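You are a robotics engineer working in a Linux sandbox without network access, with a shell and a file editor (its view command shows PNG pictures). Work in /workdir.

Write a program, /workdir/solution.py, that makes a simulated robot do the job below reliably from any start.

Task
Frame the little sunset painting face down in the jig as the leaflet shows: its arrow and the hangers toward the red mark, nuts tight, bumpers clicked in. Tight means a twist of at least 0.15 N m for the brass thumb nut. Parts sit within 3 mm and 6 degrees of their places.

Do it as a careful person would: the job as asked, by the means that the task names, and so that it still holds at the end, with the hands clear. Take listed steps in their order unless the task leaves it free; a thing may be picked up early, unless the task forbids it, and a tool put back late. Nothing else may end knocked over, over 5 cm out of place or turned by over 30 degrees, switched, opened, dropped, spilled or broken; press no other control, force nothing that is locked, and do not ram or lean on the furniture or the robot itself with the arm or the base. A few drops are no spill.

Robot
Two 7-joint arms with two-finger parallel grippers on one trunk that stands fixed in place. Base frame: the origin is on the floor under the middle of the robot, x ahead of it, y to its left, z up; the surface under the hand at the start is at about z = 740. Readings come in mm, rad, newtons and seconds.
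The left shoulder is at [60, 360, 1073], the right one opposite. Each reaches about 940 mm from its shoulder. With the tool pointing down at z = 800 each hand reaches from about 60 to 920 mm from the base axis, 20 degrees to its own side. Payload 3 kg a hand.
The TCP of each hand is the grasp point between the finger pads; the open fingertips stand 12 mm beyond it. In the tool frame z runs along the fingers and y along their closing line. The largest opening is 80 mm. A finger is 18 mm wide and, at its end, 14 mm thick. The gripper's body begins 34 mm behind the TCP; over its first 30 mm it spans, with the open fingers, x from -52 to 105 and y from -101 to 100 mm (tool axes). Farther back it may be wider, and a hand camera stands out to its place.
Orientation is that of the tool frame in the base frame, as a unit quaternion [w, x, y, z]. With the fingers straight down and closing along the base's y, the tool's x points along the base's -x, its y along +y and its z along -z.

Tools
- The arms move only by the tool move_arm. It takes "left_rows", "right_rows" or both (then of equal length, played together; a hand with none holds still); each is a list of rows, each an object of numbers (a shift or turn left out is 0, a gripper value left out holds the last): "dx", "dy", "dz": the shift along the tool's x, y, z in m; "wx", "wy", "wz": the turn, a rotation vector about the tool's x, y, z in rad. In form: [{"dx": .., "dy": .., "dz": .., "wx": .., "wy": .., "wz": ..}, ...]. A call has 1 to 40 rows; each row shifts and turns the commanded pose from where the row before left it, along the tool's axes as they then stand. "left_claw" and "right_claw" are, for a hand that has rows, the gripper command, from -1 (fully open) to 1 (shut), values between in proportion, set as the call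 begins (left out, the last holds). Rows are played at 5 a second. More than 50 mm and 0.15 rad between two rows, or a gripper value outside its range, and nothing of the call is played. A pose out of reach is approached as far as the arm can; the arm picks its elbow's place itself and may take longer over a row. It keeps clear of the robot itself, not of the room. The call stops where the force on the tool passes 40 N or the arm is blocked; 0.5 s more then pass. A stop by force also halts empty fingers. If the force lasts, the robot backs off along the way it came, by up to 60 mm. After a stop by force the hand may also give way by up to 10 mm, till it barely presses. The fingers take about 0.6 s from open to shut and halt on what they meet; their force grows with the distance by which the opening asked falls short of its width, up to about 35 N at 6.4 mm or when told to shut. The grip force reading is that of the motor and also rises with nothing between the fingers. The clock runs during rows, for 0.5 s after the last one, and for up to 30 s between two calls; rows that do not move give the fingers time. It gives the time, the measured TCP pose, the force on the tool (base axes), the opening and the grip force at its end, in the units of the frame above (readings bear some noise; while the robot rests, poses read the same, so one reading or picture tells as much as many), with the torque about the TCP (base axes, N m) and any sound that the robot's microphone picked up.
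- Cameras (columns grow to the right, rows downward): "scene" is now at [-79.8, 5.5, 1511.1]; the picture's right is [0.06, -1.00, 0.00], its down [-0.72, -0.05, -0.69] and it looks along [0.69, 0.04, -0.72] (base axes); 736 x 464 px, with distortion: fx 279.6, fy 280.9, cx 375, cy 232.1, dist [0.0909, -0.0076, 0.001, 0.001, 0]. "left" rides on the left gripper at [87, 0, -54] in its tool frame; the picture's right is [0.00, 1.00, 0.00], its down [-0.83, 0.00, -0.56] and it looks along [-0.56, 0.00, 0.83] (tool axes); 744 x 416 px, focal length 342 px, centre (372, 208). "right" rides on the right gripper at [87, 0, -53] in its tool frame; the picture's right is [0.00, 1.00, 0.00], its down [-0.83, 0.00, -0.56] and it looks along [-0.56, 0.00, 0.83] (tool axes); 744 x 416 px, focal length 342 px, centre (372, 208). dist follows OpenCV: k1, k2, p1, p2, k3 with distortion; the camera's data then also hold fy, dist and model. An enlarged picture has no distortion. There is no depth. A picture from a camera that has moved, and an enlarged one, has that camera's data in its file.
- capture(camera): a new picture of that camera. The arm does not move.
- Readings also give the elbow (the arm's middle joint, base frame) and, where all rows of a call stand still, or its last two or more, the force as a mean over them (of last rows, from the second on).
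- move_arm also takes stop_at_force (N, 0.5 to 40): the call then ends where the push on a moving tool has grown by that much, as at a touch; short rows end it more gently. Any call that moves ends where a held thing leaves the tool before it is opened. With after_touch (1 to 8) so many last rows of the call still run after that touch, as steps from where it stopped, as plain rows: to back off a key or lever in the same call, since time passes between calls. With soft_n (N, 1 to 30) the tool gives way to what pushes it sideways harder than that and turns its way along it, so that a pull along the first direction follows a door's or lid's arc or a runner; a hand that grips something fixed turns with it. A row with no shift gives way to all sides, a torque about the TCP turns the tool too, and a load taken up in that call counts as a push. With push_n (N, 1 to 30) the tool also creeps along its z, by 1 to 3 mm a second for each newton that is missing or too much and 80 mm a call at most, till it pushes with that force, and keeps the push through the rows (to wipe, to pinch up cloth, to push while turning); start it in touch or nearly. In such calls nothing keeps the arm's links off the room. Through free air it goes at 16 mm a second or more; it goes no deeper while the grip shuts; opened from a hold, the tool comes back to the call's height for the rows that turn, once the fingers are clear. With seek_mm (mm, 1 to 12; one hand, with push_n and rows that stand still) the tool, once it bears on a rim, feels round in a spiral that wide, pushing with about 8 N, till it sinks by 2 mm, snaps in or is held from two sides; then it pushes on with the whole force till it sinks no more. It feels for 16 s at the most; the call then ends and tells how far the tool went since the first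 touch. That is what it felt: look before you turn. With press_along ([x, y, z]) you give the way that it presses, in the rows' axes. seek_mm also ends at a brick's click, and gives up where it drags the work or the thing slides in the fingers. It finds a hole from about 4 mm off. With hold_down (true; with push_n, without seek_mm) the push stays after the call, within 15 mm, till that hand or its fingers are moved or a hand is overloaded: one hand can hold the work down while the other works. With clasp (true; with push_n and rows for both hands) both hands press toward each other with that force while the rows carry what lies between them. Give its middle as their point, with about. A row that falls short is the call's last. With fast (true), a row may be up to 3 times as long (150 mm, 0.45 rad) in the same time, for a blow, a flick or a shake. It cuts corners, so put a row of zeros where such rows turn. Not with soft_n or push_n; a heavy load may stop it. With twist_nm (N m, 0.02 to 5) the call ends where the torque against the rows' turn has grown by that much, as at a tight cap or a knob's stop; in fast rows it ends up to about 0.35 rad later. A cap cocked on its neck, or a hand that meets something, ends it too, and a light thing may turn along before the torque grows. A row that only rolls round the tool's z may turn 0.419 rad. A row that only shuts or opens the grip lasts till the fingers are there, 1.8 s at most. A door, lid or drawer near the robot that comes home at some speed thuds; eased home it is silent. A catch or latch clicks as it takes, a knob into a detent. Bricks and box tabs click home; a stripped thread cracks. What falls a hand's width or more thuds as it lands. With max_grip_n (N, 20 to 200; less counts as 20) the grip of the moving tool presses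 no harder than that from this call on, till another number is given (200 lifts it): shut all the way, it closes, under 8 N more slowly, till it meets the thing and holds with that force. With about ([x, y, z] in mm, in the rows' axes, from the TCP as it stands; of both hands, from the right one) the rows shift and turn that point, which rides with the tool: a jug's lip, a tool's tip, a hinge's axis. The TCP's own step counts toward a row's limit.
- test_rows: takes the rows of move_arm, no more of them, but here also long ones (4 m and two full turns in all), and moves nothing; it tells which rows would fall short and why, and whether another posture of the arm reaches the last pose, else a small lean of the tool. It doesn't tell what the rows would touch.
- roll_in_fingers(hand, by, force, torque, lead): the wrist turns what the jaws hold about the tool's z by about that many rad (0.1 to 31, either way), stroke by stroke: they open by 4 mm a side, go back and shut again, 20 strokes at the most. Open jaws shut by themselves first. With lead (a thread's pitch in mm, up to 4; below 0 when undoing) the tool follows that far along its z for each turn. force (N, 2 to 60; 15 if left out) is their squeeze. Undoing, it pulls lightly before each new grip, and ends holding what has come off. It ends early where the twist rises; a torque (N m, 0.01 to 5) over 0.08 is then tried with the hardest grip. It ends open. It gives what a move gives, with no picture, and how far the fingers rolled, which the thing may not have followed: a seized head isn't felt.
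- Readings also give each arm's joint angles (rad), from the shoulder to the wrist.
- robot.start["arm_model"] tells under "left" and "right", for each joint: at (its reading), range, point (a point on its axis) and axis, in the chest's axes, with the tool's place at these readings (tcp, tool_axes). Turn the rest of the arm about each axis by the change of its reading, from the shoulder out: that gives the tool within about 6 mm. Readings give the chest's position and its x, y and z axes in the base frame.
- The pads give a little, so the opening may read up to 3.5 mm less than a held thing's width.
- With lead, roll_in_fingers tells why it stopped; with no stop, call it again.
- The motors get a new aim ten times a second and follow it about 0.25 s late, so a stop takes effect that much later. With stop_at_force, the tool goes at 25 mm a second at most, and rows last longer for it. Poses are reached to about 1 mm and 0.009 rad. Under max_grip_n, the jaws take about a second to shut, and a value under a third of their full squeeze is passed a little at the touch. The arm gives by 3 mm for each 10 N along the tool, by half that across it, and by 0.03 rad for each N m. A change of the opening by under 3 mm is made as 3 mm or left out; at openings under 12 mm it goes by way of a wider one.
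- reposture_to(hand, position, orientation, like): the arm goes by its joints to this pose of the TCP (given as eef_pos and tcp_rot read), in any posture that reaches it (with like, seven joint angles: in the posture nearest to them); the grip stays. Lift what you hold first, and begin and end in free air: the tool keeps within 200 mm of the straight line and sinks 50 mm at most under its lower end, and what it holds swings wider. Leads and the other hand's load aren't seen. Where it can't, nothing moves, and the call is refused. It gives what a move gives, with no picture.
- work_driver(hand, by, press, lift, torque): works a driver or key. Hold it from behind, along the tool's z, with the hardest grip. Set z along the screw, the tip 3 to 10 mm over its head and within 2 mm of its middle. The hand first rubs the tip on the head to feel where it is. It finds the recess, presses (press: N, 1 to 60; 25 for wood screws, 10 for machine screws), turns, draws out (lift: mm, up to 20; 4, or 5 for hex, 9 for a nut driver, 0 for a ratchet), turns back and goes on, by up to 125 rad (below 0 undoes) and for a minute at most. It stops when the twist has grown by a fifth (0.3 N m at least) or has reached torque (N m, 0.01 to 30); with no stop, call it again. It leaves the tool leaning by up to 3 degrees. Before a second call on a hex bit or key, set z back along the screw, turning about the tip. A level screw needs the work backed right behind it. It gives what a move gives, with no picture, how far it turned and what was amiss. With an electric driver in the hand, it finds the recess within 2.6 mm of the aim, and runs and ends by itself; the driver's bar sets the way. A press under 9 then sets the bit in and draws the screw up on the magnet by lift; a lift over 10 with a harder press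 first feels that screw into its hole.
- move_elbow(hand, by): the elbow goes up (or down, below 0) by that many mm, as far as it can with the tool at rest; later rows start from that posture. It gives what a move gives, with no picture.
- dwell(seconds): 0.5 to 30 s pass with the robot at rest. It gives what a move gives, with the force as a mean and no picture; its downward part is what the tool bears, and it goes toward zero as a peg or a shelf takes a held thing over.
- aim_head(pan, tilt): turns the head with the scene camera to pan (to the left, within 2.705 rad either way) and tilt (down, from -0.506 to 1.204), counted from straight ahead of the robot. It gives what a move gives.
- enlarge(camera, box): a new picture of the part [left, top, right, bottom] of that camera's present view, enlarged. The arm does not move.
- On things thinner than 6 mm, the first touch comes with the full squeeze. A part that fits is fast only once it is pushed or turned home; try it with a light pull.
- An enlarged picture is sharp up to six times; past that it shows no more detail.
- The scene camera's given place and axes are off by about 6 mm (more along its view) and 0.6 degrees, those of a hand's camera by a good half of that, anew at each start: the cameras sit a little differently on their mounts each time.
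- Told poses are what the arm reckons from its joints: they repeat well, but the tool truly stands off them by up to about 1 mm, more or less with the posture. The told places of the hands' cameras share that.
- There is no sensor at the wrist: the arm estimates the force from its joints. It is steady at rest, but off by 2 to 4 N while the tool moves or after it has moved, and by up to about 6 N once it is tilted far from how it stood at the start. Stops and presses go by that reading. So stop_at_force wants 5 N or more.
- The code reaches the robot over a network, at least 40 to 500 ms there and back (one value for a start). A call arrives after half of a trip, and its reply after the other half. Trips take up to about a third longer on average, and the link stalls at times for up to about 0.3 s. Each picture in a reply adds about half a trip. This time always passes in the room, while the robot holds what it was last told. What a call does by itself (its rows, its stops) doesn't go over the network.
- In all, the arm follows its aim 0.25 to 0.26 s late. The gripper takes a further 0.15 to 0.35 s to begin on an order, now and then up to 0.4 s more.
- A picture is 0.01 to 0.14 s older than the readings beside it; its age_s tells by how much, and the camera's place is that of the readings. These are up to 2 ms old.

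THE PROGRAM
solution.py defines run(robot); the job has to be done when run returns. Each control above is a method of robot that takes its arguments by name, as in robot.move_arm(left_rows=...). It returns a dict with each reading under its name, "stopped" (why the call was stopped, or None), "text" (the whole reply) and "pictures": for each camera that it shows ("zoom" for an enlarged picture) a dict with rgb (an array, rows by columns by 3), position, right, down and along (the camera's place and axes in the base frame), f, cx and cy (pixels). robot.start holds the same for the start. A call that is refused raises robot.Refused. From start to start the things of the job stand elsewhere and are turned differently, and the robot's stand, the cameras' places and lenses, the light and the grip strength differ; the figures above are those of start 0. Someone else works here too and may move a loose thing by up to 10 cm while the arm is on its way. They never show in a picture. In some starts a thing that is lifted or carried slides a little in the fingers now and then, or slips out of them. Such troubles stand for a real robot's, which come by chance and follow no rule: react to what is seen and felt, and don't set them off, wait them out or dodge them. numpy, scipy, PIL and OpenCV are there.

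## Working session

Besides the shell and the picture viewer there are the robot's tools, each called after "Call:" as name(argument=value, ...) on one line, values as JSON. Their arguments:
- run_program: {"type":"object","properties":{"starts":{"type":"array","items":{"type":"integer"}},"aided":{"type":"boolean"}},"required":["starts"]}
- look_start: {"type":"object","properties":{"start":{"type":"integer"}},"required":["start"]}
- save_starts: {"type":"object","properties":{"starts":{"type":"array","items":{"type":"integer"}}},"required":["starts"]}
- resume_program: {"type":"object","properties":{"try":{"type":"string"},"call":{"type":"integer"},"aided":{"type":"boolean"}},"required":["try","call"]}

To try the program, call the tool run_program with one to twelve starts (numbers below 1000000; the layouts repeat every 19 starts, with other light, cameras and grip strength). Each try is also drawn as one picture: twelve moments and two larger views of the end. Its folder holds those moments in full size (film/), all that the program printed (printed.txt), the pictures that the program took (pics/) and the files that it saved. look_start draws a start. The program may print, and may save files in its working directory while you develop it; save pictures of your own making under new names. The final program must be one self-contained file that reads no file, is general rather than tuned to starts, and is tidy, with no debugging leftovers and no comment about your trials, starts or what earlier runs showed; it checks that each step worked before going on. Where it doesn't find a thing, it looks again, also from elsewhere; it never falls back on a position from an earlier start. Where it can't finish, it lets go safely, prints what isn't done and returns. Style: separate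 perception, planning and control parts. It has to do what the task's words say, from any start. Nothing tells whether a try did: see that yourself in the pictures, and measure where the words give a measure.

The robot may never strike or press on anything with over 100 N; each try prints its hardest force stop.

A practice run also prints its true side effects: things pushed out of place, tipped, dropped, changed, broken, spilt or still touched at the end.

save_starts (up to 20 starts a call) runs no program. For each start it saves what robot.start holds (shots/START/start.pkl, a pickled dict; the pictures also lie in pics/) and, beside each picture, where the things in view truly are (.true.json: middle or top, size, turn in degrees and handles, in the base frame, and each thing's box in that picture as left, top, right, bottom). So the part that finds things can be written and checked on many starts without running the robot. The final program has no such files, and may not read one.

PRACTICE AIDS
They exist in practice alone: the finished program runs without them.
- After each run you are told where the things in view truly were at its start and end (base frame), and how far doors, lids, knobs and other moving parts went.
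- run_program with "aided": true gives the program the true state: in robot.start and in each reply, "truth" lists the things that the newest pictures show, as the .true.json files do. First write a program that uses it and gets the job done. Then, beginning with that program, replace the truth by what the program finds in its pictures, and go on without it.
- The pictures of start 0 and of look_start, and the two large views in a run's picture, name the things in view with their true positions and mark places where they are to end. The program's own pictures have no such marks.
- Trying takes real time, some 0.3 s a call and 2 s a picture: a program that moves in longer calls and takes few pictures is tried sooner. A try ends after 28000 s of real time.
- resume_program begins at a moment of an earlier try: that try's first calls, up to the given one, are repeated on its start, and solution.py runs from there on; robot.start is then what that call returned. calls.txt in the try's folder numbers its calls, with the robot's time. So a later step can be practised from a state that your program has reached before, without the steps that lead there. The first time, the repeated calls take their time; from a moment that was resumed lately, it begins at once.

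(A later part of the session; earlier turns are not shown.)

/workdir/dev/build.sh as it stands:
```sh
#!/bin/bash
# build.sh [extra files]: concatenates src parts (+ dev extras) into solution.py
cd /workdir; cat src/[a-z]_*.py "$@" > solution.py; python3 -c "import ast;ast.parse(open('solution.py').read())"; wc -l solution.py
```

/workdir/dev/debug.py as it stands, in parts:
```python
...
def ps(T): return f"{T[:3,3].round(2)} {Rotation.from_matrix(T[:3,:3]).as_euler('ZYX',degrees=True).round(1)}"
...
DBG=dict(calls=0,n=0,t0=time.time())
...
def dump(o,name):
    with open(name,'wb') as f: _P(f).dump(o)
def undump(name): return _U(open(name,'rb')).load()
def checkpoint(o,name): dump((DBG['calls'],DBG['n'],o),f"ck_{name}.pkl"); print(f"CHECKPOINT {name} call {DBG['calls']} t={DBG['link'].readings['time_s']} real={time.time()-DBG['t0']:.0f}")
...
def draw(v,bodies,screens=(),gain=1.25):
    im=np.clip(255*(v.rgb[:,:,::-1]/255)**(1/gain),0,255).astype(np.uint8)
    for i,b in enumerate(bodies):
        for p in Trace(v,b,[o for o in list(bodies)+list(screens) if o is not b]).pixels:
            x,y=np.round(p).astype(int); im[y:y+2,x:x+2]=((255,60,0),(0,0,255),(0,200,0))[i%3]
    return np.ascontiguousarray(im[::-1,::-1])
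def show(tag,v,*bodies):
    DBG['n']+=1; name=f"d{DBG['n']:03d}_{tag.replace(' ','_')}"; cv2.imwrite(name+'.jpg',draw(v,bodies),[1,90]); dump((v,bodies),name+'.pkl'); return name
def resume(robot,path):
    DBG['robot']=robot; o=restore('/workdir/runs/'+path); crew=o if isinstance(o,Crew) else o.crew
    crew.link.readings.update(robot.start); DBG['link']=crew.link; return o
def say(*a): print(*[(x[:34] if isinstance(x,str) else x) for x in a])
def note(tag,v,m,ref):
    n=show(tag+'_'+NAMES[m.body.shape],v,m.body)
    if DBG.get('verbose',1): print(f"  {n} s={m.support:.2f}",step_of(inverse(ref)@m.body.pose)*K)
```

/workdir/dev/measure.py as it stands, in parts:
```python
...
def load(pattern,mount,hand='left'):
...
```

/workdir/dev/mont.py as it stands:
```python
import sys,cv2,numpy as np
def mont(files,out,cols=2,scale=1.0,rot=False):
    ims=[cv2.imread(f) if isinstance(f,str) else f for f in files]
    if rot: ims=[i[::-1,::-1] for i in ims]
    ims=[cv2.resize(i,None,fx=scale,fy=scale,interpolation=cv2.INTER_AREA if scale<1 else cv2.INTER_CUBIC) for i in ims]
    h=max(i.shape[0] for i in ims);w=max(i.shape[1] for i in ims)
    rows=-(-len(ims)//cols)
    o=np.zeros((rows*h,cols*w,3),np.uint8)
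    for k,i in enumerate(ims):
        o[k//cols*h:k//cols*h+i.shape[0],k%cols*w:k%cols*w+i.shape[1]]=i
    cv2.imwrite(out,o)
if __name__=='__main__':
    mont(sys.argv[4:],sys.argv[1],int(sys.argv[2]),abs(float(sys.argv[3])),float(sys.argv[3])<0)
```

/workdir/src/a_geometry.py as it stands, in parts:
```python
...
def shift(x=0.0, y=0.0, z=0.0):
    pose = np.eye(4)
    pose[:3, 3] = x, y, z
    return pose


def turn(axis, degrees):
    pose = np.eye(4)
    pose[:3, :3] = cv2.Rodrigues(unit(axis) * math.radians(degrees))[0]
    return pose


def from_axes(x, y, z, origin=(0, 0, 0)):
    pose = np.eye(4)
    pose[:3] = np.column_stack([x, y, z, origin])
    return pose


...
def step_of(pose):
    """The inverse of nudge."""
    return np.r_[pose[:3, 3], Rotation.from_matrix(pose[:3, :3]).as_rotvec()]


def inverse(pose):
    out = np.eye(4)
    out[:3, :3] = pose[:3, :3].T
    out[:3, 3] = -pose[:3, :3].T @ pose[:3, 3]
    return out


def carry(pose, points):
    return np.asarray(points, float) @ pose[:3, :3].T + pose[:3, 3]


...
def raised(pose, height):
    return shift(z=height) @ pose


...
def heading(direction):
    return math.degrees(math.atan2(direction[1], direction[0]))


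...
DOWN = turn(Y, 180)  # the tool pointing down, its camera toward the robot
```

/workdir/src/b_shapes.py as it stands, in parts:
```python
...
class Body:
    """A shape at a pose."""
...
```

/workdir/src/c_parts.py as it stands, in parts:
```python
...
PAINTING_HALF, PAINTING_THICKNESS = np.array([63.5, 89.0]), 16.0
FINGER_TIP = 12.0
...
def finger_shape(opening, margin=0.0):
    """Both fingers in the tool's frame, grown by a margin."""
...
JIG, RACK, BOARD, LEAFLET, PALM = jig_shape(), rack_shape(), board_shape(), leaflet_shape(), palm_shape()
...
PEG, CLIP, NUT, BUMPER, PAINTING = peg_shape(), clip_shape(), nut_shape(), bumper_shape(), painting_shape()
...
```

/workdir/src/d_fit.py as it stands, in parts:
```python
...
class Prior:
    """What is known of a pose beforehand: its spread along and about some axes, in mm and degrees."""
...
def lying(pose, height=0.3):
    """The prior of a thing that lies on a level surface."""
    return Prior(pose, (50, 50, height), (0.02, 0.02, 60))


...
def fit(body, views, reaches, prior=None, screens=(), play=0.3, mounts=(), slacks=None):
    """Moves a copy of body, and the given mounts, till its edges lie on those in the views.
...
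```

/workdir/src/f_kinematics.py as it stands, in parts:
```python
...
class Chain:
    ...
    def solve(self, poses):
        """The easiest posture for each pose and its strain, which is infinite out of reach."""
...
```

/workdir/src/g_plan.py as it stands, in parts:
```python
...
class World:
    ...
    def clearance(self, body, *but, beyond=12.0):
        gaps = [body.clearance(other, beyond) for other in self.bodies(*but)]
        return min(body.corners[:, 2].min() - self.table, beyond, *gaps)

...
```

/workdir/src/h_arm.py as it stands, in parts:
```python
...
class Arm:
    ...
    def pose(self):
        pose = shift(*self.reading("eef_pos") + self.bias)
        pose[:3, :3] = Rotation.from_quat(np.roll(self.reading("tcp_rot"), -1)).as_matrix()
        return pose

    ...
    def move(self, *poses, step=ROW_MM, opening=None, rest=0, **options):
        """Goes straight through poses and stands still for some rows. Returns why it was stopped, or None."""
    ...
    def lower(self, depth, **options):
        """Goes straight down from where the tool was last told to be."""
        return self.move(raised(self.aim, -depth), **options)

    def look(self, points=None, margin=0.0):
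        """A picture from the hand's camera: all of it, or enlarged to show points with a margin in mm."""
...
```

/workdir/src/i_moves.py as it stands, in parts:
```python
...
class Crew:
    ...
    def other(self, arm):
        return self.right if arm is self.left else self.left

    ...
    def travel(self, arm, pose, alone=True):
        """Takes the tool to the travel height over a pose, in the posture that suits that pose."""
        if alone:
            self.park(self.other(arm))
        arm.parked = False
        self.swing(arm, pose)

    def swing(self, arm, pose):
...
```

Call:
run_program(starts=[2,6])

```text
start 2: the program ran to its end; ended at 423 s after 241 calls; force stops 0; side effects: none; picture: runs/018_start2/film.png
truly, at the start (base frame, mm): hanger frame bar middle [630.0, 457.0, 760.0], turned 2.0 degrees; drilled frame bar middle [703.0, 296.0, 760.0], turned -8.0 degrees; short frame bar middle [732.0, 371.0, 760.0], turned -1.0 degrees; short frame bar middle [732.0, 552.0, 760.0], turned -23.0 degrees; yellow bow-tie peg middle [836.0, 27.0, 746.0], turned 113.0 degrees; white canvas clip middle [830.0, -59.0, 743.0], turned -72.0 degrees; yellow bow-tie peg middle [535.0, -190.0, 754.0], turned 39.0 degrees; white canvas clip middle [499.0, 80.0, 743.0], turned -108.0 degrees; yellow bow-tie peg middle [673.0, -387.0, 746.0], turned 33.0 degrees; white canvas clip middle [512.0, 19.0, 743.0], turned 159.0 degrees; yellow bow-tie peg middle [615.0, -109.0, 754.0], turned 93.0 degrees; white canvas clip middle [571.0, -183.0, 751.0], turned 171.0 degrees; little sunset painting middle [791.0, -208.0, 780.0], turned -91.0 degrees; brass thumb nut middle [509.0, 158.0, 745.0], turned -74.0 degrees; brass thumb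 nut middle [833.0, 72.0, 745.0], turned 10.0 degrees; brass thumb nut middle [663.0, -308.0, 753.0], turned -166.0 degrees
truly, at the end (base frame, mm): hanger frame bar middle [750.0, 105.0, 772.0], turned 90.0 degrees; drilled frame bar middle [600.0, 104.0, 772.0], turned -90.0 degrees; short frame bar middle [676.0, 205.0, 772.0], turned -180.0 degrees; short frame bar middle [675.0, 5.0, 772.0], turned 0.0 degrees; yellow bow-tie peg middle [601.0, 205.0, 766.0], turned 44.0 degrees; white canvas clip middle [830.0, -59.0, 743.0], turned -72.0 degrees; yellow bow-tie peg middle [751.0, 5.0, 766.0], turned 45.0 degrees; white canvas clip middle [499.0, 80.0, 743.0], turned -108.0 degrees; yellow bow-tie peg middle [600.0, 4.0, 766.0], turned 135.0 degrees; white canvas clip middle [512.0, 19.0, 743.0], turned 159.0 degrees; yellow bow-tie peg middle [751.0, 206.0, 766.0], turned 135.0 degrees; white canvas clip middle [571.0, -183.0, 751.0], turned 171.0 degrees; little sunset painting middle [791.0, -208.0, 780.0], turned -91.0 degrees; brass thumb nut middle [509.0, 158.0, 745.0], turned -74.0 degrees; brass thumb nut middle [833.0, 72.0, 745.0], turned 10.0 degrees; cork bumper middle [520.0, -364.0, 747.0], turned 93.0 degrees
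CHECKPOINT survey call 46 t=62.5 real=97
['pai.00', 'dri.80', 'sho.79', 'han.77', 'sho.77', 'cli.80', 'cli.79', 'peg.84', 'peg.83', 'cli.70', 'cli.70', 'peg.81', 'peg.78', 'bum.85', 'nut.76', 'nut.75', 'bum.86', 'nut.67', 'nut.65', 'bum.43']
hanger bar left 0 [629.97 456.66 761.02] [   0.     13.     19.   -180.01    0.      0.  ]
closed 25.6 26.0 [0.16 0.   0.15]
down None [-0.13  0.16 -0.   -0.03  0.02 -0.09] [-0.6  0.4  1.6]
result [ 0.29 -0.47  0.   -0.   -0.01  0.02]
drilled bar left 2 [702.83 295.87 761.07] [ -0.    13.    19.     0.   180.01   0.  ]
closed 25.6 26.0 [0.01 0.   0.61]
down None [-0.33  0.22 -0.3   0.03  0.4  -0.11] [ 1.6 -1.4  4. ]
result [ 0.3  -0.68  0.   -0.   -0.01  0.1 ]
short bar left 1 [731.97 370.81 761.11] [   0.     13.     19.   -180.01    0.      0.  ]
closed 25.6 26.0 [ 0.16 -0.    0.34]
down None [-0.89  0.58  0.06  0.11 -0.16 -0.09] [0.8 0.  3. ]
result [-0.37 -0.75 -0.   -0.   -0.    0.02]
short bar left 3 [731.17 551.34 761.37] [ -0.    13.    19.     0.   180.01   0.  ]
closed 25.6 26.0 [-0.18 -0.    0.68]
down stopped in row 9 (left hand): the  [ 0.11  0.13  2.68  0.   -0.2   0.11] [0.3 1.2 0.9]
result [ 0.45 -0.28  0.   -0.   -0.   -0.03]
CHECKPOINT bars call 142 t=258.8 real=237
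peg right 2 [ 674.22 -388.07  746.81] [ -0.     0.    11.5    0.   180.01   0.  ]
closed 10.2 10.5 [0.03 0.   0.35]
gap [1.41 0.96] [-0.37  0.54 -0.01] down [-0.01  0.19  9.1  -0.01] 0.0
peg left 1 [835.87  25.9  747.61] [   4.88   -0.     12.9  -176.08    0.     37.43]
closed 10.5 10.5 [ 0.08  0.   -0.15]
gap [2.23 0.6 ] [-0.07 -0.59  0.15] down [ 0.28 -0.52  8.75  0.15] 1.0
peg left 0 [ 615.24 -109.66  755.03] [   0.     -0.     11.5  -180.01    0.      0.  ]
closed 10.0 10.5 [-0.44 -0.    0.02]
gap [0.59 0.21] [-0.12 -0.06  0.01] down [-0.27  0.37  8.32  0.01] 0.2
peg right 3 [ 535.21 -190.87  754.92] [ -0.     0.    11.5    0.   180.01   0.  ]
closed 9.8 10.5 [-0.13  0.    0.33]
gap [ 0.7  -0.23] [ 0.18 -0.02 -0.2 ] down [-0.03  0.05  9.13 -0.2 ] 1.3
CHECKPOINT pegs call 241 t=422.9 real=350

start 6: the program ran to its end; ended at 434 s after 231 calls; force stops 0; side effects: none; picture: runs/018_start6/film.png
truly, at the start (base frame, mm): hanger frame bar middle [657.0, 332.0, 760.0], turned -3.0 degrees; drilled frame bar middle [589.0, 184.0, 760.0], turned -172.0 degrees; short frame bar middle [627.0, 261.0, 760.0], turned 6.0 degrees; short frame bar middle [640.0, 417.0, 760.0], turned 10.0 degrees; yellow bow-tie peg middle [556.0, -210.0, 754.0], turned 27.0 degrees; white canvas clip middle [447.0, -196.0, 743.0], turned 151.0 degrees; yellow bow-tie peg middle [744.0, -171.0, 746.0], turned -145.0 degrees; white canvas clip middle [446.0, -335.0, 743.0], turned 24.0 degrees; yellow bow-tie peg middle [448.0, -262.0, 746.0], turned 94.0 degrees; white canvas clip middle [514.0, -193.0, 748.0], turned 156.0 degrees; yellow bow-tie peg middle [475.0, -91.0, 746.0], turned 45.0 degrees; white canvas clip middle [544.0, -381.0, 751.0],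 turned -52.0 degrees; little sunset painting middle [743.0, -317.0, 780.0], turned -93.0 degrees; brass thumb nut middle [523.0, -470.0, 745.0], turned 80.0 degrees; brass thumb nut middle [540.0, -429.0, 753.0], turned 45.0 degrees; brass thumb nut middle [464.0, -16.0, 745.0], turned -164.0 degrees
truly, at the end (base frame, mm): hanger frame bar middle [700.0, 5.0, 772.0], turned 90.0 degrees; drilled frame bar middle [550.0, 5.0, 772.0], turned -90.0 degrees; short frame bar middle [625.0, -96.0, 772.0], turned 0.0 degrees; short frame bar middle [625.0, 105.0, 772.0], turned 180.0 degrees; yellow bow-tie peg middle [700.0, 106.0, 766.0], turned 134.0 degrees; white canvas clip middle [447.0, -196.0, 743.0], turned 151.0 degrees; yellow bow-tie peg middle [701.0, -95.0, 766.0], turned -135.0 degrees; white canvas clip middle [446.0, -335.0, 743.0], turned 24.0 degrees; white canvas clip middle [514.0, -193.0, 748.0], turned 156.0 degrees; yellow bow-tie peg middle [549.0, -95.0, 766.0], turned 135.0 degrees; white canvas clip middle [544.0, -381.0, 751.0], turned -52.0 degrees; little sunset painting middle [743.0, -317.0, 780.0], turned -93.0 degrees; brass thumb nut middle [523.0, -470.0, 745.0], turned 80.0 degrees; brass thumb nut middle [540.0, -429.0, 753.0], turned 45.0 degrees; brass thumb nut middle [464.0, -16.0, 745.0], turned -164.0 degrees; brass thumb nut middle [804.0, -67.0, 745.0], turned 74.0 degrees
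CHECKPOINT survey call 46 t=73.0 real=104
['pai.00', 'dri.83', 'sho.82', 'sho.82', 'han.81', 'cli.79', 'peg.88', 'peg.89', 'cli.69', 'peg.84', 'cli.69', 'peg.84', 'cli.71', 'bum.85', 'nut.76', 'bum.83', 'nut.69', 'nut.75', 'nut.66', 'cli.44', 'bum.42']
hanger bar left 0 [657.05 332.69 760.02] [   0.     13.     19.   -180.01    0.      0.  ]
closed 25.6 26.0 [-0.29 -0.   -0.52]
down None [-0.39 -0.07  0.   -0.01 -0.05  0.02] [-2.2  1.2  5.9]
result [ 0.26 -0.5  -0.   -0.   -0.   -0.02]
drilled bar left 2 [588.79 185.16 760.09] [ -0.    13.    19.     0.   180.01   0.  ]
closed 25.6 26.0 [ 0.37 -0.    0.29]
down None [-0.33  0.31  0.19 -0.12  0.19  0.19] [-0.7  2.3  5.8]
result [ 0.14 -0.61  0.   -0.   -0.01  0.1 ]
short bar left 1 [639.96 418.5  760.22] [ -0.    13.    19.     0.   180.01   0.  ]
closed 25.6 26.0 [0.04 0.   0.05]
down None [-0.11  0.53 -0.26 -0.15 -0.04  0.13] [-1.7  1.1  5. ]
result [-0.72 -1.09  0.   -0.   -0.01 -0.75]
short bar left 3 [626.46 262.35 760.18] [ -0.    13.    19.     0.   180.01   0.  ]
closed 25.6 26.0 [0.01 0.   0.68]
down None [ 0.24 -0.24 -0.05 -0.14  0.28  0.06] [-0.3  0.5  4.7]
result [ 0.18 -0.64  0.   -0.   -0.   -0.11]
CHECKPOINT bars call 137 t=271.3 real=235
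peg left 1 [ 448.32 -261.62  746.27] [   0.     -0.     11.5  -180.01    0.      0.  ]
closed 10.2 10.5 [0.77 0.   0.46]
gap [1.78 0.2 ] [-0.04 -0.09 -0.18] down [ 0.03 -0.02  8.89 -0.18] 2.9
peg right 2 [474.81 -90.08 745.8 ] [ -0.     0.    11.5    0.   180.01   0.  ]
closed 10.2 10.5 [ 0.6  -0.    0.12]
gap [1.58 0.24] [ 0.08 -0.1   0.17] down [-0.06 -0.1   8.74  0.17] 1.2
peg right 3 [ 743.5  -170.39  746.01] [  -0.     -0.     11.5  -127.29  127.29    0.  ]
closed 21.2 22 [0.17 0.   0.16]
gap [1.67 0.42] [ 0.32 -0.37  0.08] down [ 0.32 -0.94  9.08  0.08] 0.2
peg left 0 [ 555.88 -209.55  754.18] [   0.     -0.     11.5  -180.01    0.      0.  ]
closed 10.0 10.5 [ 0.29 -0.    0.7 ]
gap [0.98 0.18] [-0.03  0.38  0.12] down [-0.1   0.17  8.35  0.12] 1.4
CHECKPOINT pegs call 231 t=433.2 real=347
```

```bash
cd /workdir; cat > src/k_painting.py <<'E'


def pitched(pitch, roll):
    """The tool pointing along x and pitched down, with one finger above the other."""
    up = roll * turn(Y, pitch)[:3, 2]
    along = turn(Y, pitch)[:3, 0]
    return from_axes(np.cross(up, along), up, along)


def hook_path(painting, roll, aside, pitch):
    """The tool's poses that put the lower finger under the near edge of the painting
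    on its rack, and tip it up till the fingers can close on it."""
    away = painting.pose[:3, 0] * np.sign(painting.pose[0, 0])
    edge = shift(*painting.pose[:3, 3] - PAINTING_THICKNESS * Z) @ turn(Z, heading(away)) @ shift(-PAINTING_HALF[0], aside)
    pivot, depth = PAINTING_HALF[0] + 56, 16.0

    def tool(tilt, pitch, below=0.0, back=0.0):
        corner = carry(shift(pivot) @ turn(Y, tilt), (-pivot, 0, 0))
        return edge @ shift(*corner) @ pitched(pitch, roll) @ shift(0, roll * (40 - below), depth - FINGER_TIP - back)

    return [tool(0, pitch, 2.5, 35), tool(0, pitch, 2.5)] + [tool(16 * k, pitch + (32 - pitch) * k) for k in np.linspace(0, 1, 7)]
E
cat > dev/x6.py <<'E'
def run(robot):
    crew=resume(robot,'018_start2/ck_pegs.pkl'); w=crew.world; DBG['verbose']=1
    p=[b for b in w.loose if b.shape is PAINTING][0]; R,L=crew.right,crew.left
    opts=[]
    for roll in (1,-1):
        path=hook_path(p,roll,0,57); j,st=R.chain.solve(path)
        print(roll,st,j[[1,-1]],[round(min(w.clearance(Body(s,T),p) for s in (PALM,finger_shape(80))),1) for T in path])
        for hd in (30,60,90):
          for pt in (0,15,30):
            for pos in ((450,-50),(550,-50),(500,30)):
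                T=shift(*pos,w.table+210)@turn(Z,hd)@pitched(pt,-roll)
                B=shift(*pos,w.table+210)@turn(Z,hd)@turn(Y,pt)@shift(59.5,0,0)
                G=B@shift(20,0,10)@DOWN
                opts.append((st.max()+R.chain.solve([T])[1][0]+L.chain.solve([G])[1][0],roll,hd,pt,pos,T,B,G,path))
    opts.sort(key=lambda o:o[0]); print([(round(o[0],1),)+o[1:5] for o in opts[:6]])
    _,roll,hd,pt,pos,T,B,G,path=opts[0]
    crew.travel(R,raised(path[0],60)); R.move(rest=2,opening=80); R.move(raised(path[0],40),rest=2)
    v=R.look(); m=fit(p,[v],(4,3,2,1.5,1),lying(p.pose,.3)); note('hover',v,m,p.pose); p.pose=m.body.pose
    path=hook_path(p,roll,0,57)
    R.move(path[0],step=20); say(R.move(path[1],step=6,rest=1,stop_at_force=12),R.force); show('hooked',R.look(),p)
    say(R.move(*path[2:],step=8,rest=1),R.force); show('tipped',R.look())
    R.move(rest=2,opening=0); say('closed',R.opening,R.force); show('closed',R.look())
    R.lower(-120,step=20,rest=1); say('up',R.opening,R.force)
    P=from_axes(Z,np.cross(-roll*Y,Z),-roll*Y,(0,roll*8,59.5)); R.load=Body(PAINTING,P); w.loose.remove(p)
    v=R.look(); show('held',v,Body(PAINTING,v.tool@P))
    crew.swing(R,T); say('turned',R.opening,ps(R.pose)); v=R.look(); show('turned',v,Body(PAINTING,v.tool@P))
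    checkpoint(crew,'turned')
    vs=[]
    for G2 in (G@shift(0,0,-110),B@shift(0,0,90)@turn(Z,90)@DOWN,B@shift(0,0,70)@turn(Z,-60)@DOWN,G@shift(0,0,-50)):
        if not np.isfinite(L.chain.solve([G2])[1][0]): print('no reach'); continue
        crew.travel(L,G2,alone=False); L.move(G2,rest=2,opening=40); v=L.look(); vs.append(v); show('back',v,Body(PAINTING,R.pose@P))
    dump((vs,R.pose@P),'back.pkl')
E
dev/build.sh dev/debug.py dev/x6.py
```

```text
1815 solution.py
```

Call:
resume_program(try="018_start2", call=241)

```text
start 2: the program ran to its end; ended at 478 s after 30 calls; force stops 0; side effects: none; picture: runs/019_start2/film.png
truly, at the start (base frame, mm): hanger frame bar middle [630.0, 457.0, 760.0], turned 2.0 degrees; drilled frame bar middle [703.0, 296.0, 760.0], turned -8.0 degrees; short frame bar middle [732.0, 371.0, 760.0], turned -1.0 degrees; short frame bar middle [732.0, 552.0, 760.0], turned -23.0 degrees; yellow bow-tie peg middle [836.0, 27.0, 746.0], turned 113.0 degrees; white canvas clip middle [830.0, -59.0, 743.0], turned -72.0 degrees; yellow bow-tie peg middle [535.0, -190.0, 754.0], turned 39.0 degrees; white canvas clip middle [499.0, 80.0, 743.0], turned -108.0 degrees; yellow bow-tie peg middle [673.0, -387.0, 746.0], turned 33.0 degrees; white canvas clip middle [512.0, 19.0, 743.0], turned 159.0 degrees; yellow bow-tie peg middle [615.0, -109.0, 754.0], turned 93.0 degrees; white canvas clip middle [571.0, -183.0, 751.0], turned 171.0 degrees; little sunset painting middle [791.0, -208.0, 780.0], turned -91.0 degrees; brass thumb nut middle [509.0, 158.0, 745.0], turned -74.0 degrees; brass thumb nut middle [833.0, 72.0, 745.0], turned 10.0 degrees; brass thumb nut middle [663.0, -308.0, 753.0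], turned -166.0 degrees
truly, at the end (base frame, mm): hanger frame bar middle [750.0, 105.0, 772.0], turned 90.0 degrees; drilled frame bar middle [600.0, 104.0, 772.0], turned -90.0 degrees; short frame bar middle [676.0, 205.0, 772.0], turned -180.0 degrees; short frame bar middle [675.0, 5.0, 772.0], turned 0.0 degrees; yellow bow-tie peg middle [601.0, 205.0, 766.0], turned 44.0 degrees; white canvas clip middle [830.0, -59.0, 743.0], turned -72.0 degrees; yellow bow-tie peg middle [751.0, 5.0, 766.0], turned 45.0 degrees; white canvas clip middle [499.0, 80.0, 743.0], turned -108.0 degrees; yellow bow-tie peg middle [600.0, 4.0, 766.0], turned 135.0 degrees; white canvas clip middle [512.0, 19.0, 743.0], turned 159.0 degrees; yellow bow-tie peg middle [751.0, 206.0, 766.0], turned 135.0 degrees; white canvas clip middle [571.0, -183.0, 751.0], turned 171.0 degrees; little sunset painting middle [808.0, -209.0, 780.0], turned -91.0 degrees; brass thumb nut middle [509.0, 158.0, 745.0], turned -74.0 degrees; brass thumb nut middle [833.0, 72.0, 745.0], turned 10.0 degrees; brass thumb nut middle [663.0, -308.0, 753.0], turned -166.0 degrees
1 [0.8  0.8  0.8  1.07 1.6  2.37 3.37 6.67 7.7 ] [[ 0.5   0.87 -0.24  1.83  0.4  -0.08  1.56]
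 [ 0.1   0.71  0.11  1.75 -2.58  0.39 -2.06]] [12.0, np.float64(5.5), np.float64(5.4), np.float64(7.5), np.float64(9.4), np.float64(10.8), np.float64(11.9), 12.0, 12.0]
-1 [0.52 0.52 0.5  0.84 1.38 2.13 3.11 6.65 7.7 ] [[ 0.45  0.85 -0.25  1.85 -0.01 -0.09 -1.21]
 [ 0.07  0.71  0.14  1.76 -2.58  0.4   1.06]] [12.0, np.float64(5.5), np.float64(5.4), np.float64(7.5), np.float64(9.4), np.float64(10.8), np.float64(11.9), 12.0, 12.0]
[(np.float64(10.8), -1, 90, 30, (550, -50)), (np.float64(11.5), -1, 90, 30, (500, 30)), (np.float64(11.8), -1, 90, 30, (450, -50)), (np.float64(11.9), -1, 90, 15, (500, 30)), (np.float64(12.3), -1, 90, 15, (550, -50)), (np.float64(12.9), -1, 60, 30, (550, -50))]
  d057_hover_painting s=0.94 [-0.14 -0.05  0.04 -0.    0.    0.11]
None [-2.4 -2.6 -1.7]
None [-2.4 -1.4 -3. ]
closed 0.0 [-2.3 -1.4 -2.8]
up 0.0 [-1.4 -1.1 -3.5]
turned 0.0 [549.96 -49.75 950.83] [179.9  -0.
CHECKPOINT turned call 259 t=453.0 real=281
```

```bash
cd /workdir/runs/019_start2; ls *.jpg; python3 ../../dev/mont.py /tmp/m.jpg 2 1 d057*.jpg d058*.jpg d059*.jpg d060*.jpg; python3 - <<'E'
import pickle
s=pickle.load(open('/workdir/shots/0/start.pkl','rb')); print(s['arm_model']['right']['range'])
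E
```

```text
d057_hover_painting.jpg
d058_hooked.jpg
d059_tipped.jpg
d060_closed.jpg
d061_held.jpg
d062_turned.jpg
d063_back.jpg
d064_back.jpg
d065_back.jpg
d066_back.jpg
[[-2.86234, 2.86234], [-1.72788, 1.72788], [-2.86234, 2.86234], [0.10472, 3.03687], [-2.86234, 2.86234], [-0.57596, 3.12414], [-3.64774, 2.07694]]
```

View /tmp/m.jpg

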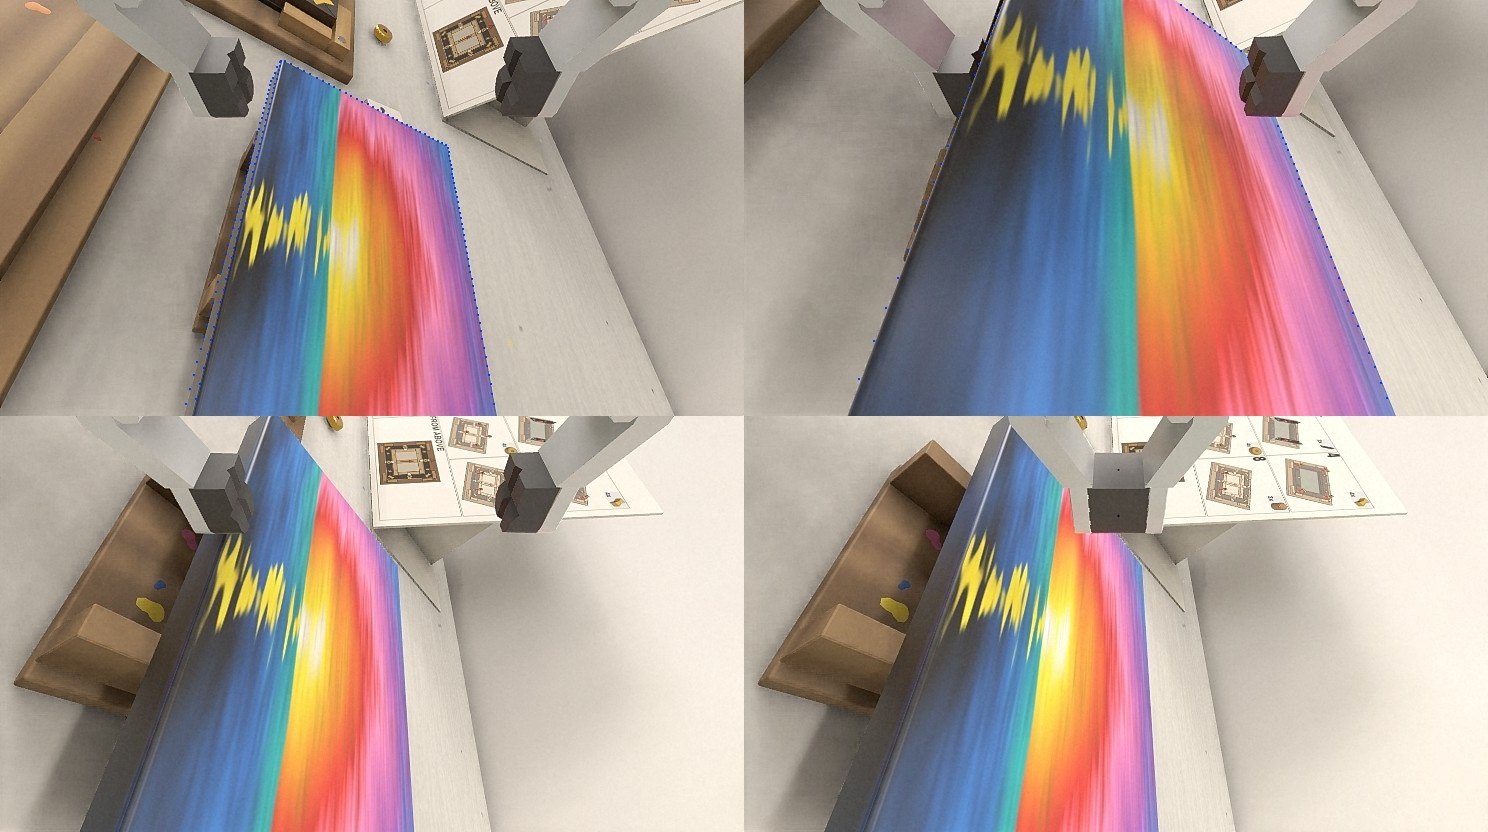

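```bash
cd /workdir; python3 - <<'E'
s=open('src/k_painting.py').read()
a=s.index('def hook_path')
s=s[:a]+'''def hook_path(painting, roll, aside, pitch):
    """The tool's poses that put the lower finger under the right end of the painting
    on its rack, and tip it up till the fingers can close on it."""
    inward = painting.pose[:3, 1] * np.sign(painting.pose[1, 1])
    edge = shift(*painting.pose[:3, 3] - PAINTING_THICKNESS * Z) @ turn(Z, heading(inward)) @ shift(-PAINTING_HALF[1], aside)
    pivot, depth = PAINTING_HALF[1] + 46.7, 15.0

    def tool(tilt, pitch, below=0.0, back=0.0):
        corner = carry(shift(pivot) @ turn(Y, tilt), (-pivot, 0, 0))
        return edge @ shift(*corner) @ pitched(pitch, roll) @ shift(0, roll * (40 - below), depth - FINGER_TIP - back)

    return [tool(0, pitch, 2, 35), tool(0, pitch, 2)] + [tool(10 * k, pitch + (23.5 - pitch) * k) for k in np.linspace(0, 1, 7)]
'''
open('src/k_painting.py','w').write(s)
s=open('dev/x6.py').read()
s=s.replace(',0,57)',',0,41)').replace('59.5','86').replace("G=B@shift(20,0,10)@DOWN","G=min((B@shift(0,0,10)@turn(Z,a)@DOWN for a in (90,-90)),key=lambda G:L.chain.solve([G])[1][0])")
s=s.replace("P=from_axes(Z,np.cross(-roll*Y,Z),-roll*Y,(0,roll*8,86))","P=from_axes(np.cross(Z,-roll*Y),Z,-roll*Y,(0,roll*8,86))")
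s=s.replace("say(R.move(*path[2:],step=8,rest=1),R.force); show('tipped',R.look())","R.move(*path[2:6],step=8,rest=1); show('half',R.look()); say(R.move(*path[6:],step=8,rest=1),R.force); show('tipped',R.look())")
s=s.replace("    R.lower(-120","    if R.opening<5: return\n    R.lower(-120")
s=s.replace("B@shift(0,0,90)@turn(Z,90)@DOWN,B@shift(0,0,70)@turn(Z,-60)@DOWN","B@shift(20,0,110)@DOWN,B@shift(20,0,110)@turn(Z,45)@DOWN")
s=s.replace("print(roll,st,j[[1,-1]],[round(min(w.clearance(Body(s,T),p) for s in (PALM,finger_shape(80))),1) for T in path])","print(roll,st,j[[1,-1]],np.array([min(w.clearance(Body(s,T),p) for s in (PALM,finger_shape(80))) for T in path]))")
open('dev/x6.py','w').write(s)
E
dev/build.sh dev/debug.py dev/x6.py
```

```text
1816 solution.py
```

Call:
resume_program(try="018_start2", call=241)

```text
start 2: the program ran to its end; ended at 467 s after 27 calls; force stops 0; side effects: none; picture: runs/020_start2/film.png
truly, at the start (base frame, mm): hanger frame bar middle [630.0, 457.0, 760.0], turned 2.0 degrees; drilled frame bar middle [703.0, 296.0, 760.0], turned -8.0 degrees; short frame bar middle [732.0, 371.0, 760.0], turned -1.0 degrees; short frame bar middle [732.0, 552.0, 760.0], turned -23.0 degrees; yellow bow-tie peg middle [836.0, 27.0, 746.0], turned 113.0 degrees; white canvas clip middle [830.0, -59.0, 743.0], turned -72.0 degrees; yellow bow-tie peg middle [535.0, -190.0, 754.0], turned 39.0 degrees; white canvas clip middle [499.0, 80.0, 743.0], turned -108.0 degrees; yellow bow-tie peg middle [673.0, -387.0, 746.0], turned 33.0 degrees; white canvas clip middle [512.0, 19.0, 743.0], turned 159.0 degrees; yellow bow-tie peg middle [615.0, -109.0, 754.0], turned 93.0 degrees; white canvas clip middle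 [571.0, -183.0, 751.0], turned 171.0 degrees; little sunset painting middle [791.0, -208.0, 780.0], turned -91.0 degrees; brass thumb nut middle [509.0, 158.0, 745.0], turned -74.0 degrees; brass thumb nut middle [833.0, 72.0, 745.0], turned 10.0 degrees; brass thumb nut middle [663.0, -308.0, 753.0], turned -166.0 degrees
truly, at the end (base frame, mm): hanger frame bar middle [750.0, 105.0, 772.0], turned 90.0 degrees; drilled frame bar middle [600.0, 104.0, 772.0], turned -90.0 degrees; short frame bar middle [676.0, 205.0, 772.0], turned -180.0 degrees; short frame bar middle [675.0, 5.0, 772.0], turned 0.0 degrees; yellow bow-tie peg middle [601.0, 205.0, 766.0], turned 44.0 degrees; white canvas clip middle [830.0, -59.0, 743.0], turned -72.0 degrees; yellow bow-tie peg middle [751.0, 5.0, 766.0], turned 45.0 degrees; white canvas clip middle [499.0, 80.0, 743.0], turned -108.0 degrees; yellow bow-tie peg middle [600.0, 4.0, 766.0], turned 135.0 degrees; white canvas clip middle [512.0, 19.0, 743.0], turned 159.0 degrees; little sunset painting middle [790.0, -150.0, 777.0], turned -90.0 degrees; brass thumb nut middle [509.0, 158.0, 745.0], turned -74.0 degrees; brass thumb nut middle [833.0, 72.0, 745.0], turned 10.0 degrees; brass thumb nut middle [782.0, -325.0, 745.0], turned 102.0 degrees; cork bumper middle [520.0, -364.0, 747.0], turned 93.0 degrees; framing parts board middle [603.0, -205.0, 748.0], turned -90.0 degrees
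1 [0.82 0.83 0.83 0.9  0.97 1.04 1.11 1.19 1.27] [[-0.31  1.08  0.38  1.27  0.62  1.01 -0.48]
 [-0.35  1.12  0.35  1.19  0.88  1.25 -0.61]] [12.    5.85  7.36  8.25  9.2  10.23 11.33 12.   10.48]
-1 [3.36 3.18 3.16 3.45 3.72 3.97  inf  inf  inf] [[-0.44  1.14  0.59  1.29  0.39  0.95 -3.52]
 [-0.56  1.23  0.71  1.22  0.53  1.13 -3.59]] [12.    5.85  7.36  8.25  9.2  10.23 11.33 12.   10.48]
[(np.float64(6.9), 1, 90, 0, (450, -50)), (np.float64(7.8), 1, 90, 0, (500, 30)), (np.float64(8.4), 1, 60, 0, (550, -50)), (np.float64(9.2), 1, 60, 15, (550, -50)), (np.float64(9.9), 1, 60, 0, (450, -50)), (np.float64(10.1), 1, 30, 30, (500, 30))]
  d057_hover_painting s=0.85 [-0.43  0.53  0.23 -0.   -0.01  0.19]
None [ 0.4 -0.9 -1.3]
None [ 1.4 -3.  -2.1]
closed 15.1 [ 1.6 -2.8 -1.6]
up 0.0 [ 0.3 -1.7 -3.2]
turned 0.0 [449.67 -49.68 950.38] [  0.    0.
CHECKPOINT turned call 259 t=446.7 real=17
no reach
```

```bash
cd /workdir/runs/020_start2; ls *.jpg; python3 ../../dev/mont.py /tmp/m.jpg 2 1 d057*.jpg d058*.jpg d059*.jpg d060*.jpg d061*.jpg d062*.jpg
```

```text
d057_hover_painting.jpg
d058_hooked.jpg
d059_half.jpg
d060_tipped.jpg
d061_closed.jpg
d062_held.jpg
d063_turned.jpg
d064_back.jpg
d065_back.jpg
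d066_back.jpg
```

View /tmp/m.jpg

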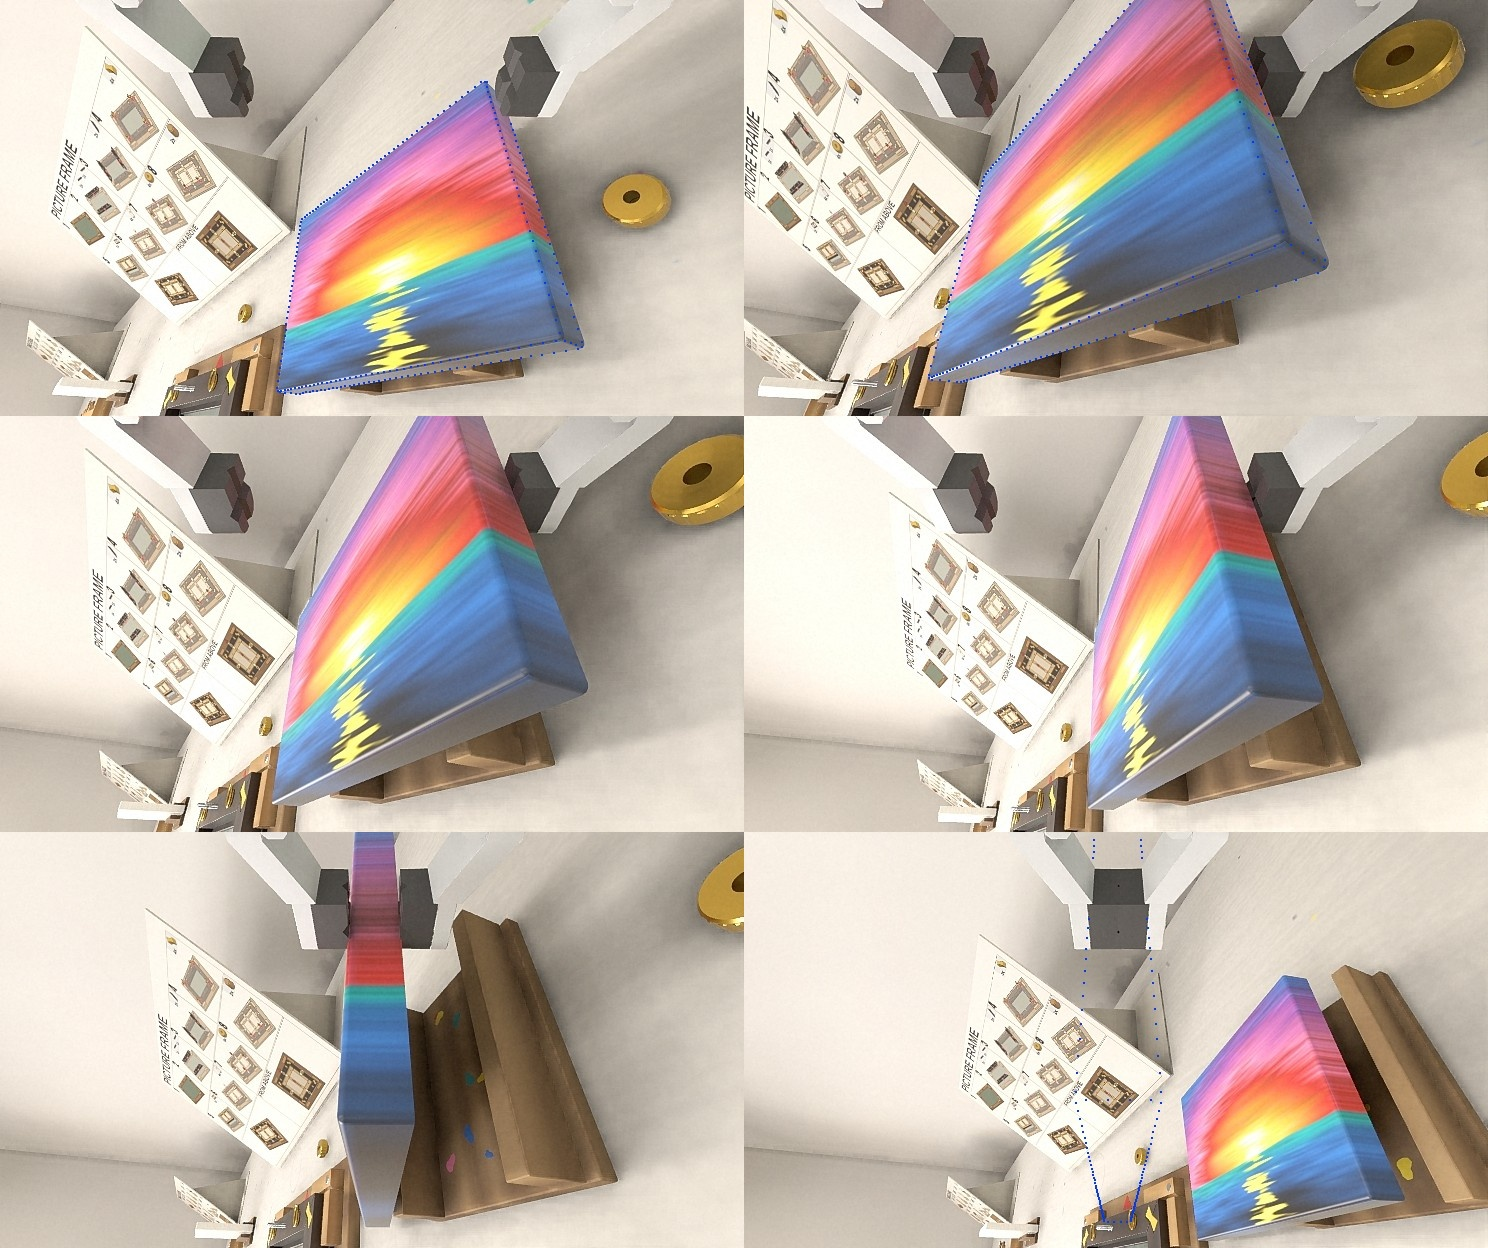

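```bash
cd /workdir; cat > dev/off.py <<'E'
import sys,glob
sys.path.insert(0,'/workdir/dev')
from mont import mont
for f in sorted(glob.glob('/workdir/src/[a-z]_*.py'))+['/workdir/dev/debug.py']: exec(compile(open(f).read(),f,'exec'),globals())
class _U(_U):
    def find_class(s,m,n): return globals()[n] if m in('<run_path>','__main__') else super().find_class(m,n)
def ld(pat): return undump(sorted(glob.glob('/workdir/runs/'+pat+'*.pkl'))[-1])
E
cat > /tmp/a.py <<'E'
exec(open('/workdir/dev/off.py').read())
v,(p,)=ld('020_start2/d058'); ims=[]
inward=p.pose[:3,1]*np.sign(p.pose[1,1]); E=shift(*p.pose[:3,3]-16*Z)@turn(Z,heading(inward))@shift(46.7)
for n,t in (('058',0),('059',5),('060',10),('061',23.5)):
    v,_=ld('020_start2/d'+n); best=None
    for dt in (-3,0,3):
      for dx in (-3,0,4,8):
        g=Body(PAINTING,E@turn(Y,t+dt)@shift(dx)@inverse(E)@p.pose)
        m=fit(g,[v],(4,3,2,1.5,1,.7),Prior(g.pose,(5,5,5),(5,5,5)))
        if best is None or m.support>best.support: best=m
    c=carry(inverse(v.tool),best.body.corners); print(n,round(best.support,2),step_of(inverse(E)@best.body.pose@inverse(p.pose)@E)*K,'near corners',c[np.argsort(c[:,2])[:4]].round(1).tolist(),v.opening)
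    ims.append(draw(v,[best.body]))
mont(ims,'/tmp/m.jpg',2)
E
python3 /tmp/a.py
```

```text
058 0.87 [-0.47  0.29  0.13  0.09 -0.07  0.21] near corners [[63.8, -26.3, -14.7], [-63.2, -25.6, -13.7], [63.9, -38.3, -4.1], [-63.1, -37.7, -3.2]] 80.0
059 0.9 [ 2.04  0.39 -0.2   0.04  4.33  0.14] near corners [[63.9, -26.2, -8.6], [-63.0, -26.1, -7.2], [64.0, -40.3, -1.2], [-63.0, -40.3, 0.2]] 80.0
060 0.88 [ 5.13  0.42 -1.14  0.03  9.51 -0.04] near corners [[64.4, -24.8, -1.6], [-62.6, -24.8, -0.8], [64.5, -40.3, 2.3], [-62.5, -40.3, 3.1]] 80.0
061 0.93 [11.53 -0.05 -6.22 -0.06 24.12 -0.2 ] near corners [[64.4, -8.2, 6.3], [64.5, 7.8, 6.4], [-62.6, -8.1, 6.7], [-62.5, 7.9, 6.8]] 15.1
```

```bash
cd /workdir; python3 - <<'E'
s=open('src/k_painting.py').read()
a=s.index('    pivot, depth')
s=s[:a]+'''    pivot, depth = PAINTING_HALF[1] + 46.7, 10.0

    def tool(tilt, pitch, below=0.0, back=0.0):
        prop = carry(shift(pivot) @ turn(Y, tilt), (depth - back - pivot, 0, -below))
        return edge @ shift(*prop) @ pitched(pitch, roll) @ shift(0, roll * 40, 6.5)

    return ([tool(0, pitch, -22, 50), tool(0, pitch, 3, depth + 4), tool(0, pitch, 3)]
            + [tool(11 * k, pitch + (26 - pitch) * k) for k in np.linspace(0, 1, 5)])
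'''
open('src/k_painting.py','w').write(s)
s=open('dev/x6.py').read()
s=s.replace(',0,41)',',0,48)').replace('86','80').replace("R.move(path[1],step=6","R.move(path[1],path[2],step=6").replace("path[2:6]","path[3:6]")
s=s.replace("    crew.swing(R,T)","    if R.opening<5: return\n    crew.swing(R,T)")
open('dev/x6.py','w').write(s)
E
dev/build.sh dev/debug.py dev/x6.py
```

```text
1818 solution.py
```

Call:
resume_program(try="018_start2", call=241)

```text
start 2: the program crashed; ended at 451 s after 20 calls; force stops 0; side effects: frame painting is still touched; picture: runs/021_start2/film.png
truly, at the start (base frame, mm): hanger frame bar middle [630.0, 457.0, 760.0], turned 2.0 degrees; drilled frame bar middle [703.0, 296.0, 760.0], turned -8.0 degrees; short frame bar middle [732.0, 371.0, 760.0], turned -1.0 degrees; short frame bar middle [732.0, 552.0, 760.0], turned -23.0 degrees; yellow bow-tie peg middle [836.0, 27.0, 746.0], turned 113.0 degrees; white canvas clip middle [830.0, -59.0, 743.0], turned -72.0 degrees; yellow bow-tie peg middle [535.0, -190.0, 754.0], turned 39.0 degrees; white canvas clip middle [499.0, 80.0, 743.0], turned -108.0 degrees; yellow bow-tie peg middle [673.0, -387.0, 746.0], turned 33.0 degrees; white canvas clip middle [512.0, 19.0, 743.0], turned 159.0 degrees; yellow bow-tie peg middle [615.0, -109.0, 754.0], turned 93.0 degrees; white canvas clip middle [571.0, -183.0, 751.0], turned 171.0 degrees; little sunset painting middle [791.0, -208.0, 780.0], turned -91.0 degrees; brass thumb nut middle [509.0, 158.0, 745.0], turned -74.0 degrees; brass thumb nut middle [833.0, 72.0, 745.0], turned 10.0 degrees; brass thumb nut middle [663.0, -308.0, 753.0], turned -166.0 degrees
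truly, at the end (base frame, mm): hanger frame bar middle [750.0, 105.0, 772.0], turned 90.0 degrees; drilled frame bar middle [600.0, 104.0, 772.0], turned -90.0 degrees; short frame bar middle [676.0, 205.0, 772.0], turned -180.0 degrees; short frame bar middle [675.0, 5.0, 772.0], turned 0.0 degrees; yellow bow-tie peg middle [601.0, 205.0, 766.0], turned 44.0 degrees; white canvas clip middle [830.0, -59.0, 743.0], turned -72.0 degrees; yellow bow-tie peg middle [751.0, 5.0, 766.0], turned 45.0 degrees; white canvas clip middle [499.0, 80.0, 743.0], turned -108.0 degrees; yellow bow-tie peg middle [600.0, 4.0, 766.0], turned 135.0 degrees; white canvas clip middle [512.0, 19.0, 743.0], turned 159.0 degrees; yellow bow-tie peg middle [751.0, 206.0, 766.0], turned 135.0 degrees; white canvas clip middle [571.0, -183.0, 751.0], turned 171.0 degrees; little sunset painting middle [640.0, -369.0, 1042.0], turned 179.0 degrees; brass thumb nut middle [509.0, 158.0, 745.0], turned -74.0 degrees; brass thumb nut middle [833.0, 72.0, 745.0], turned 10.0 degrees; brass thumb nut middle [663.0, -308.0, 753.0], turned -166.0 degrees
1 [0.67 0.68 0.68 0.68 0.8  0.93 1.07 1.21] [[-0.29  1.06  0.4   1.3   0.49  0.93 -0.39]
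 [-0.32  1.1   0.36  1.22  0.86  1.2  -0.6 ]] [12.    5.33  5.33  8.33  9.74  7.81  5.02  5.19]
-1 [2.73 2.46 2.32 2.31 2.85 3.44 3.96  inf] [[-0.38  1.1   0.53  1.31  0.34  0.9  -3.46]
 [-0.54  1.21  0.71  1.25  0.51  1.08 -3.59]] [12.    5.33  5.33  8.33  9.74  7.81  5.02  5.19]
[(np.float64(6.9), 1, 90, 0, (450, -50)), (np.float64(7.7), 1, 90, 0, (500, 30)), (np.float64(8.3), 1, 60, 0, (550, -50)), (np.float64(9.2), 1, 60, 15, (550, -50)), (np.float64(9.9), 1, 60, 0, (450, -50)), (np.float64(10.0), 1, 30, 30, (500, 30))]
  d057_hover_painting s=0.84 [-0.37  0.64  0.21 -0.   -0.01  0.19]
None [ 2.  -2.7 -1.6]
None [ 3.2 -1.1 -1.6]
closed 16.1 [ 3.1 -1.  -1.4]
up 16.1 [ 0.3 -2.1 -2.6]
Traceback (most recent call last):
  File "solution.py", line 1812, in run
    crew.swing(R,T); say('turned',R.opening,ps(R.pose)); v=R.look(); show('turned',v,Body(PAINTING,v.tool@P))
    ~~~~~~~~~~^^^^^
  File "solution.py", line 1472, in swing
    raise Setback(f"the {arm.side} arm does not get where it should")
<run_path>.Setback: the right arm does not get where it should
```

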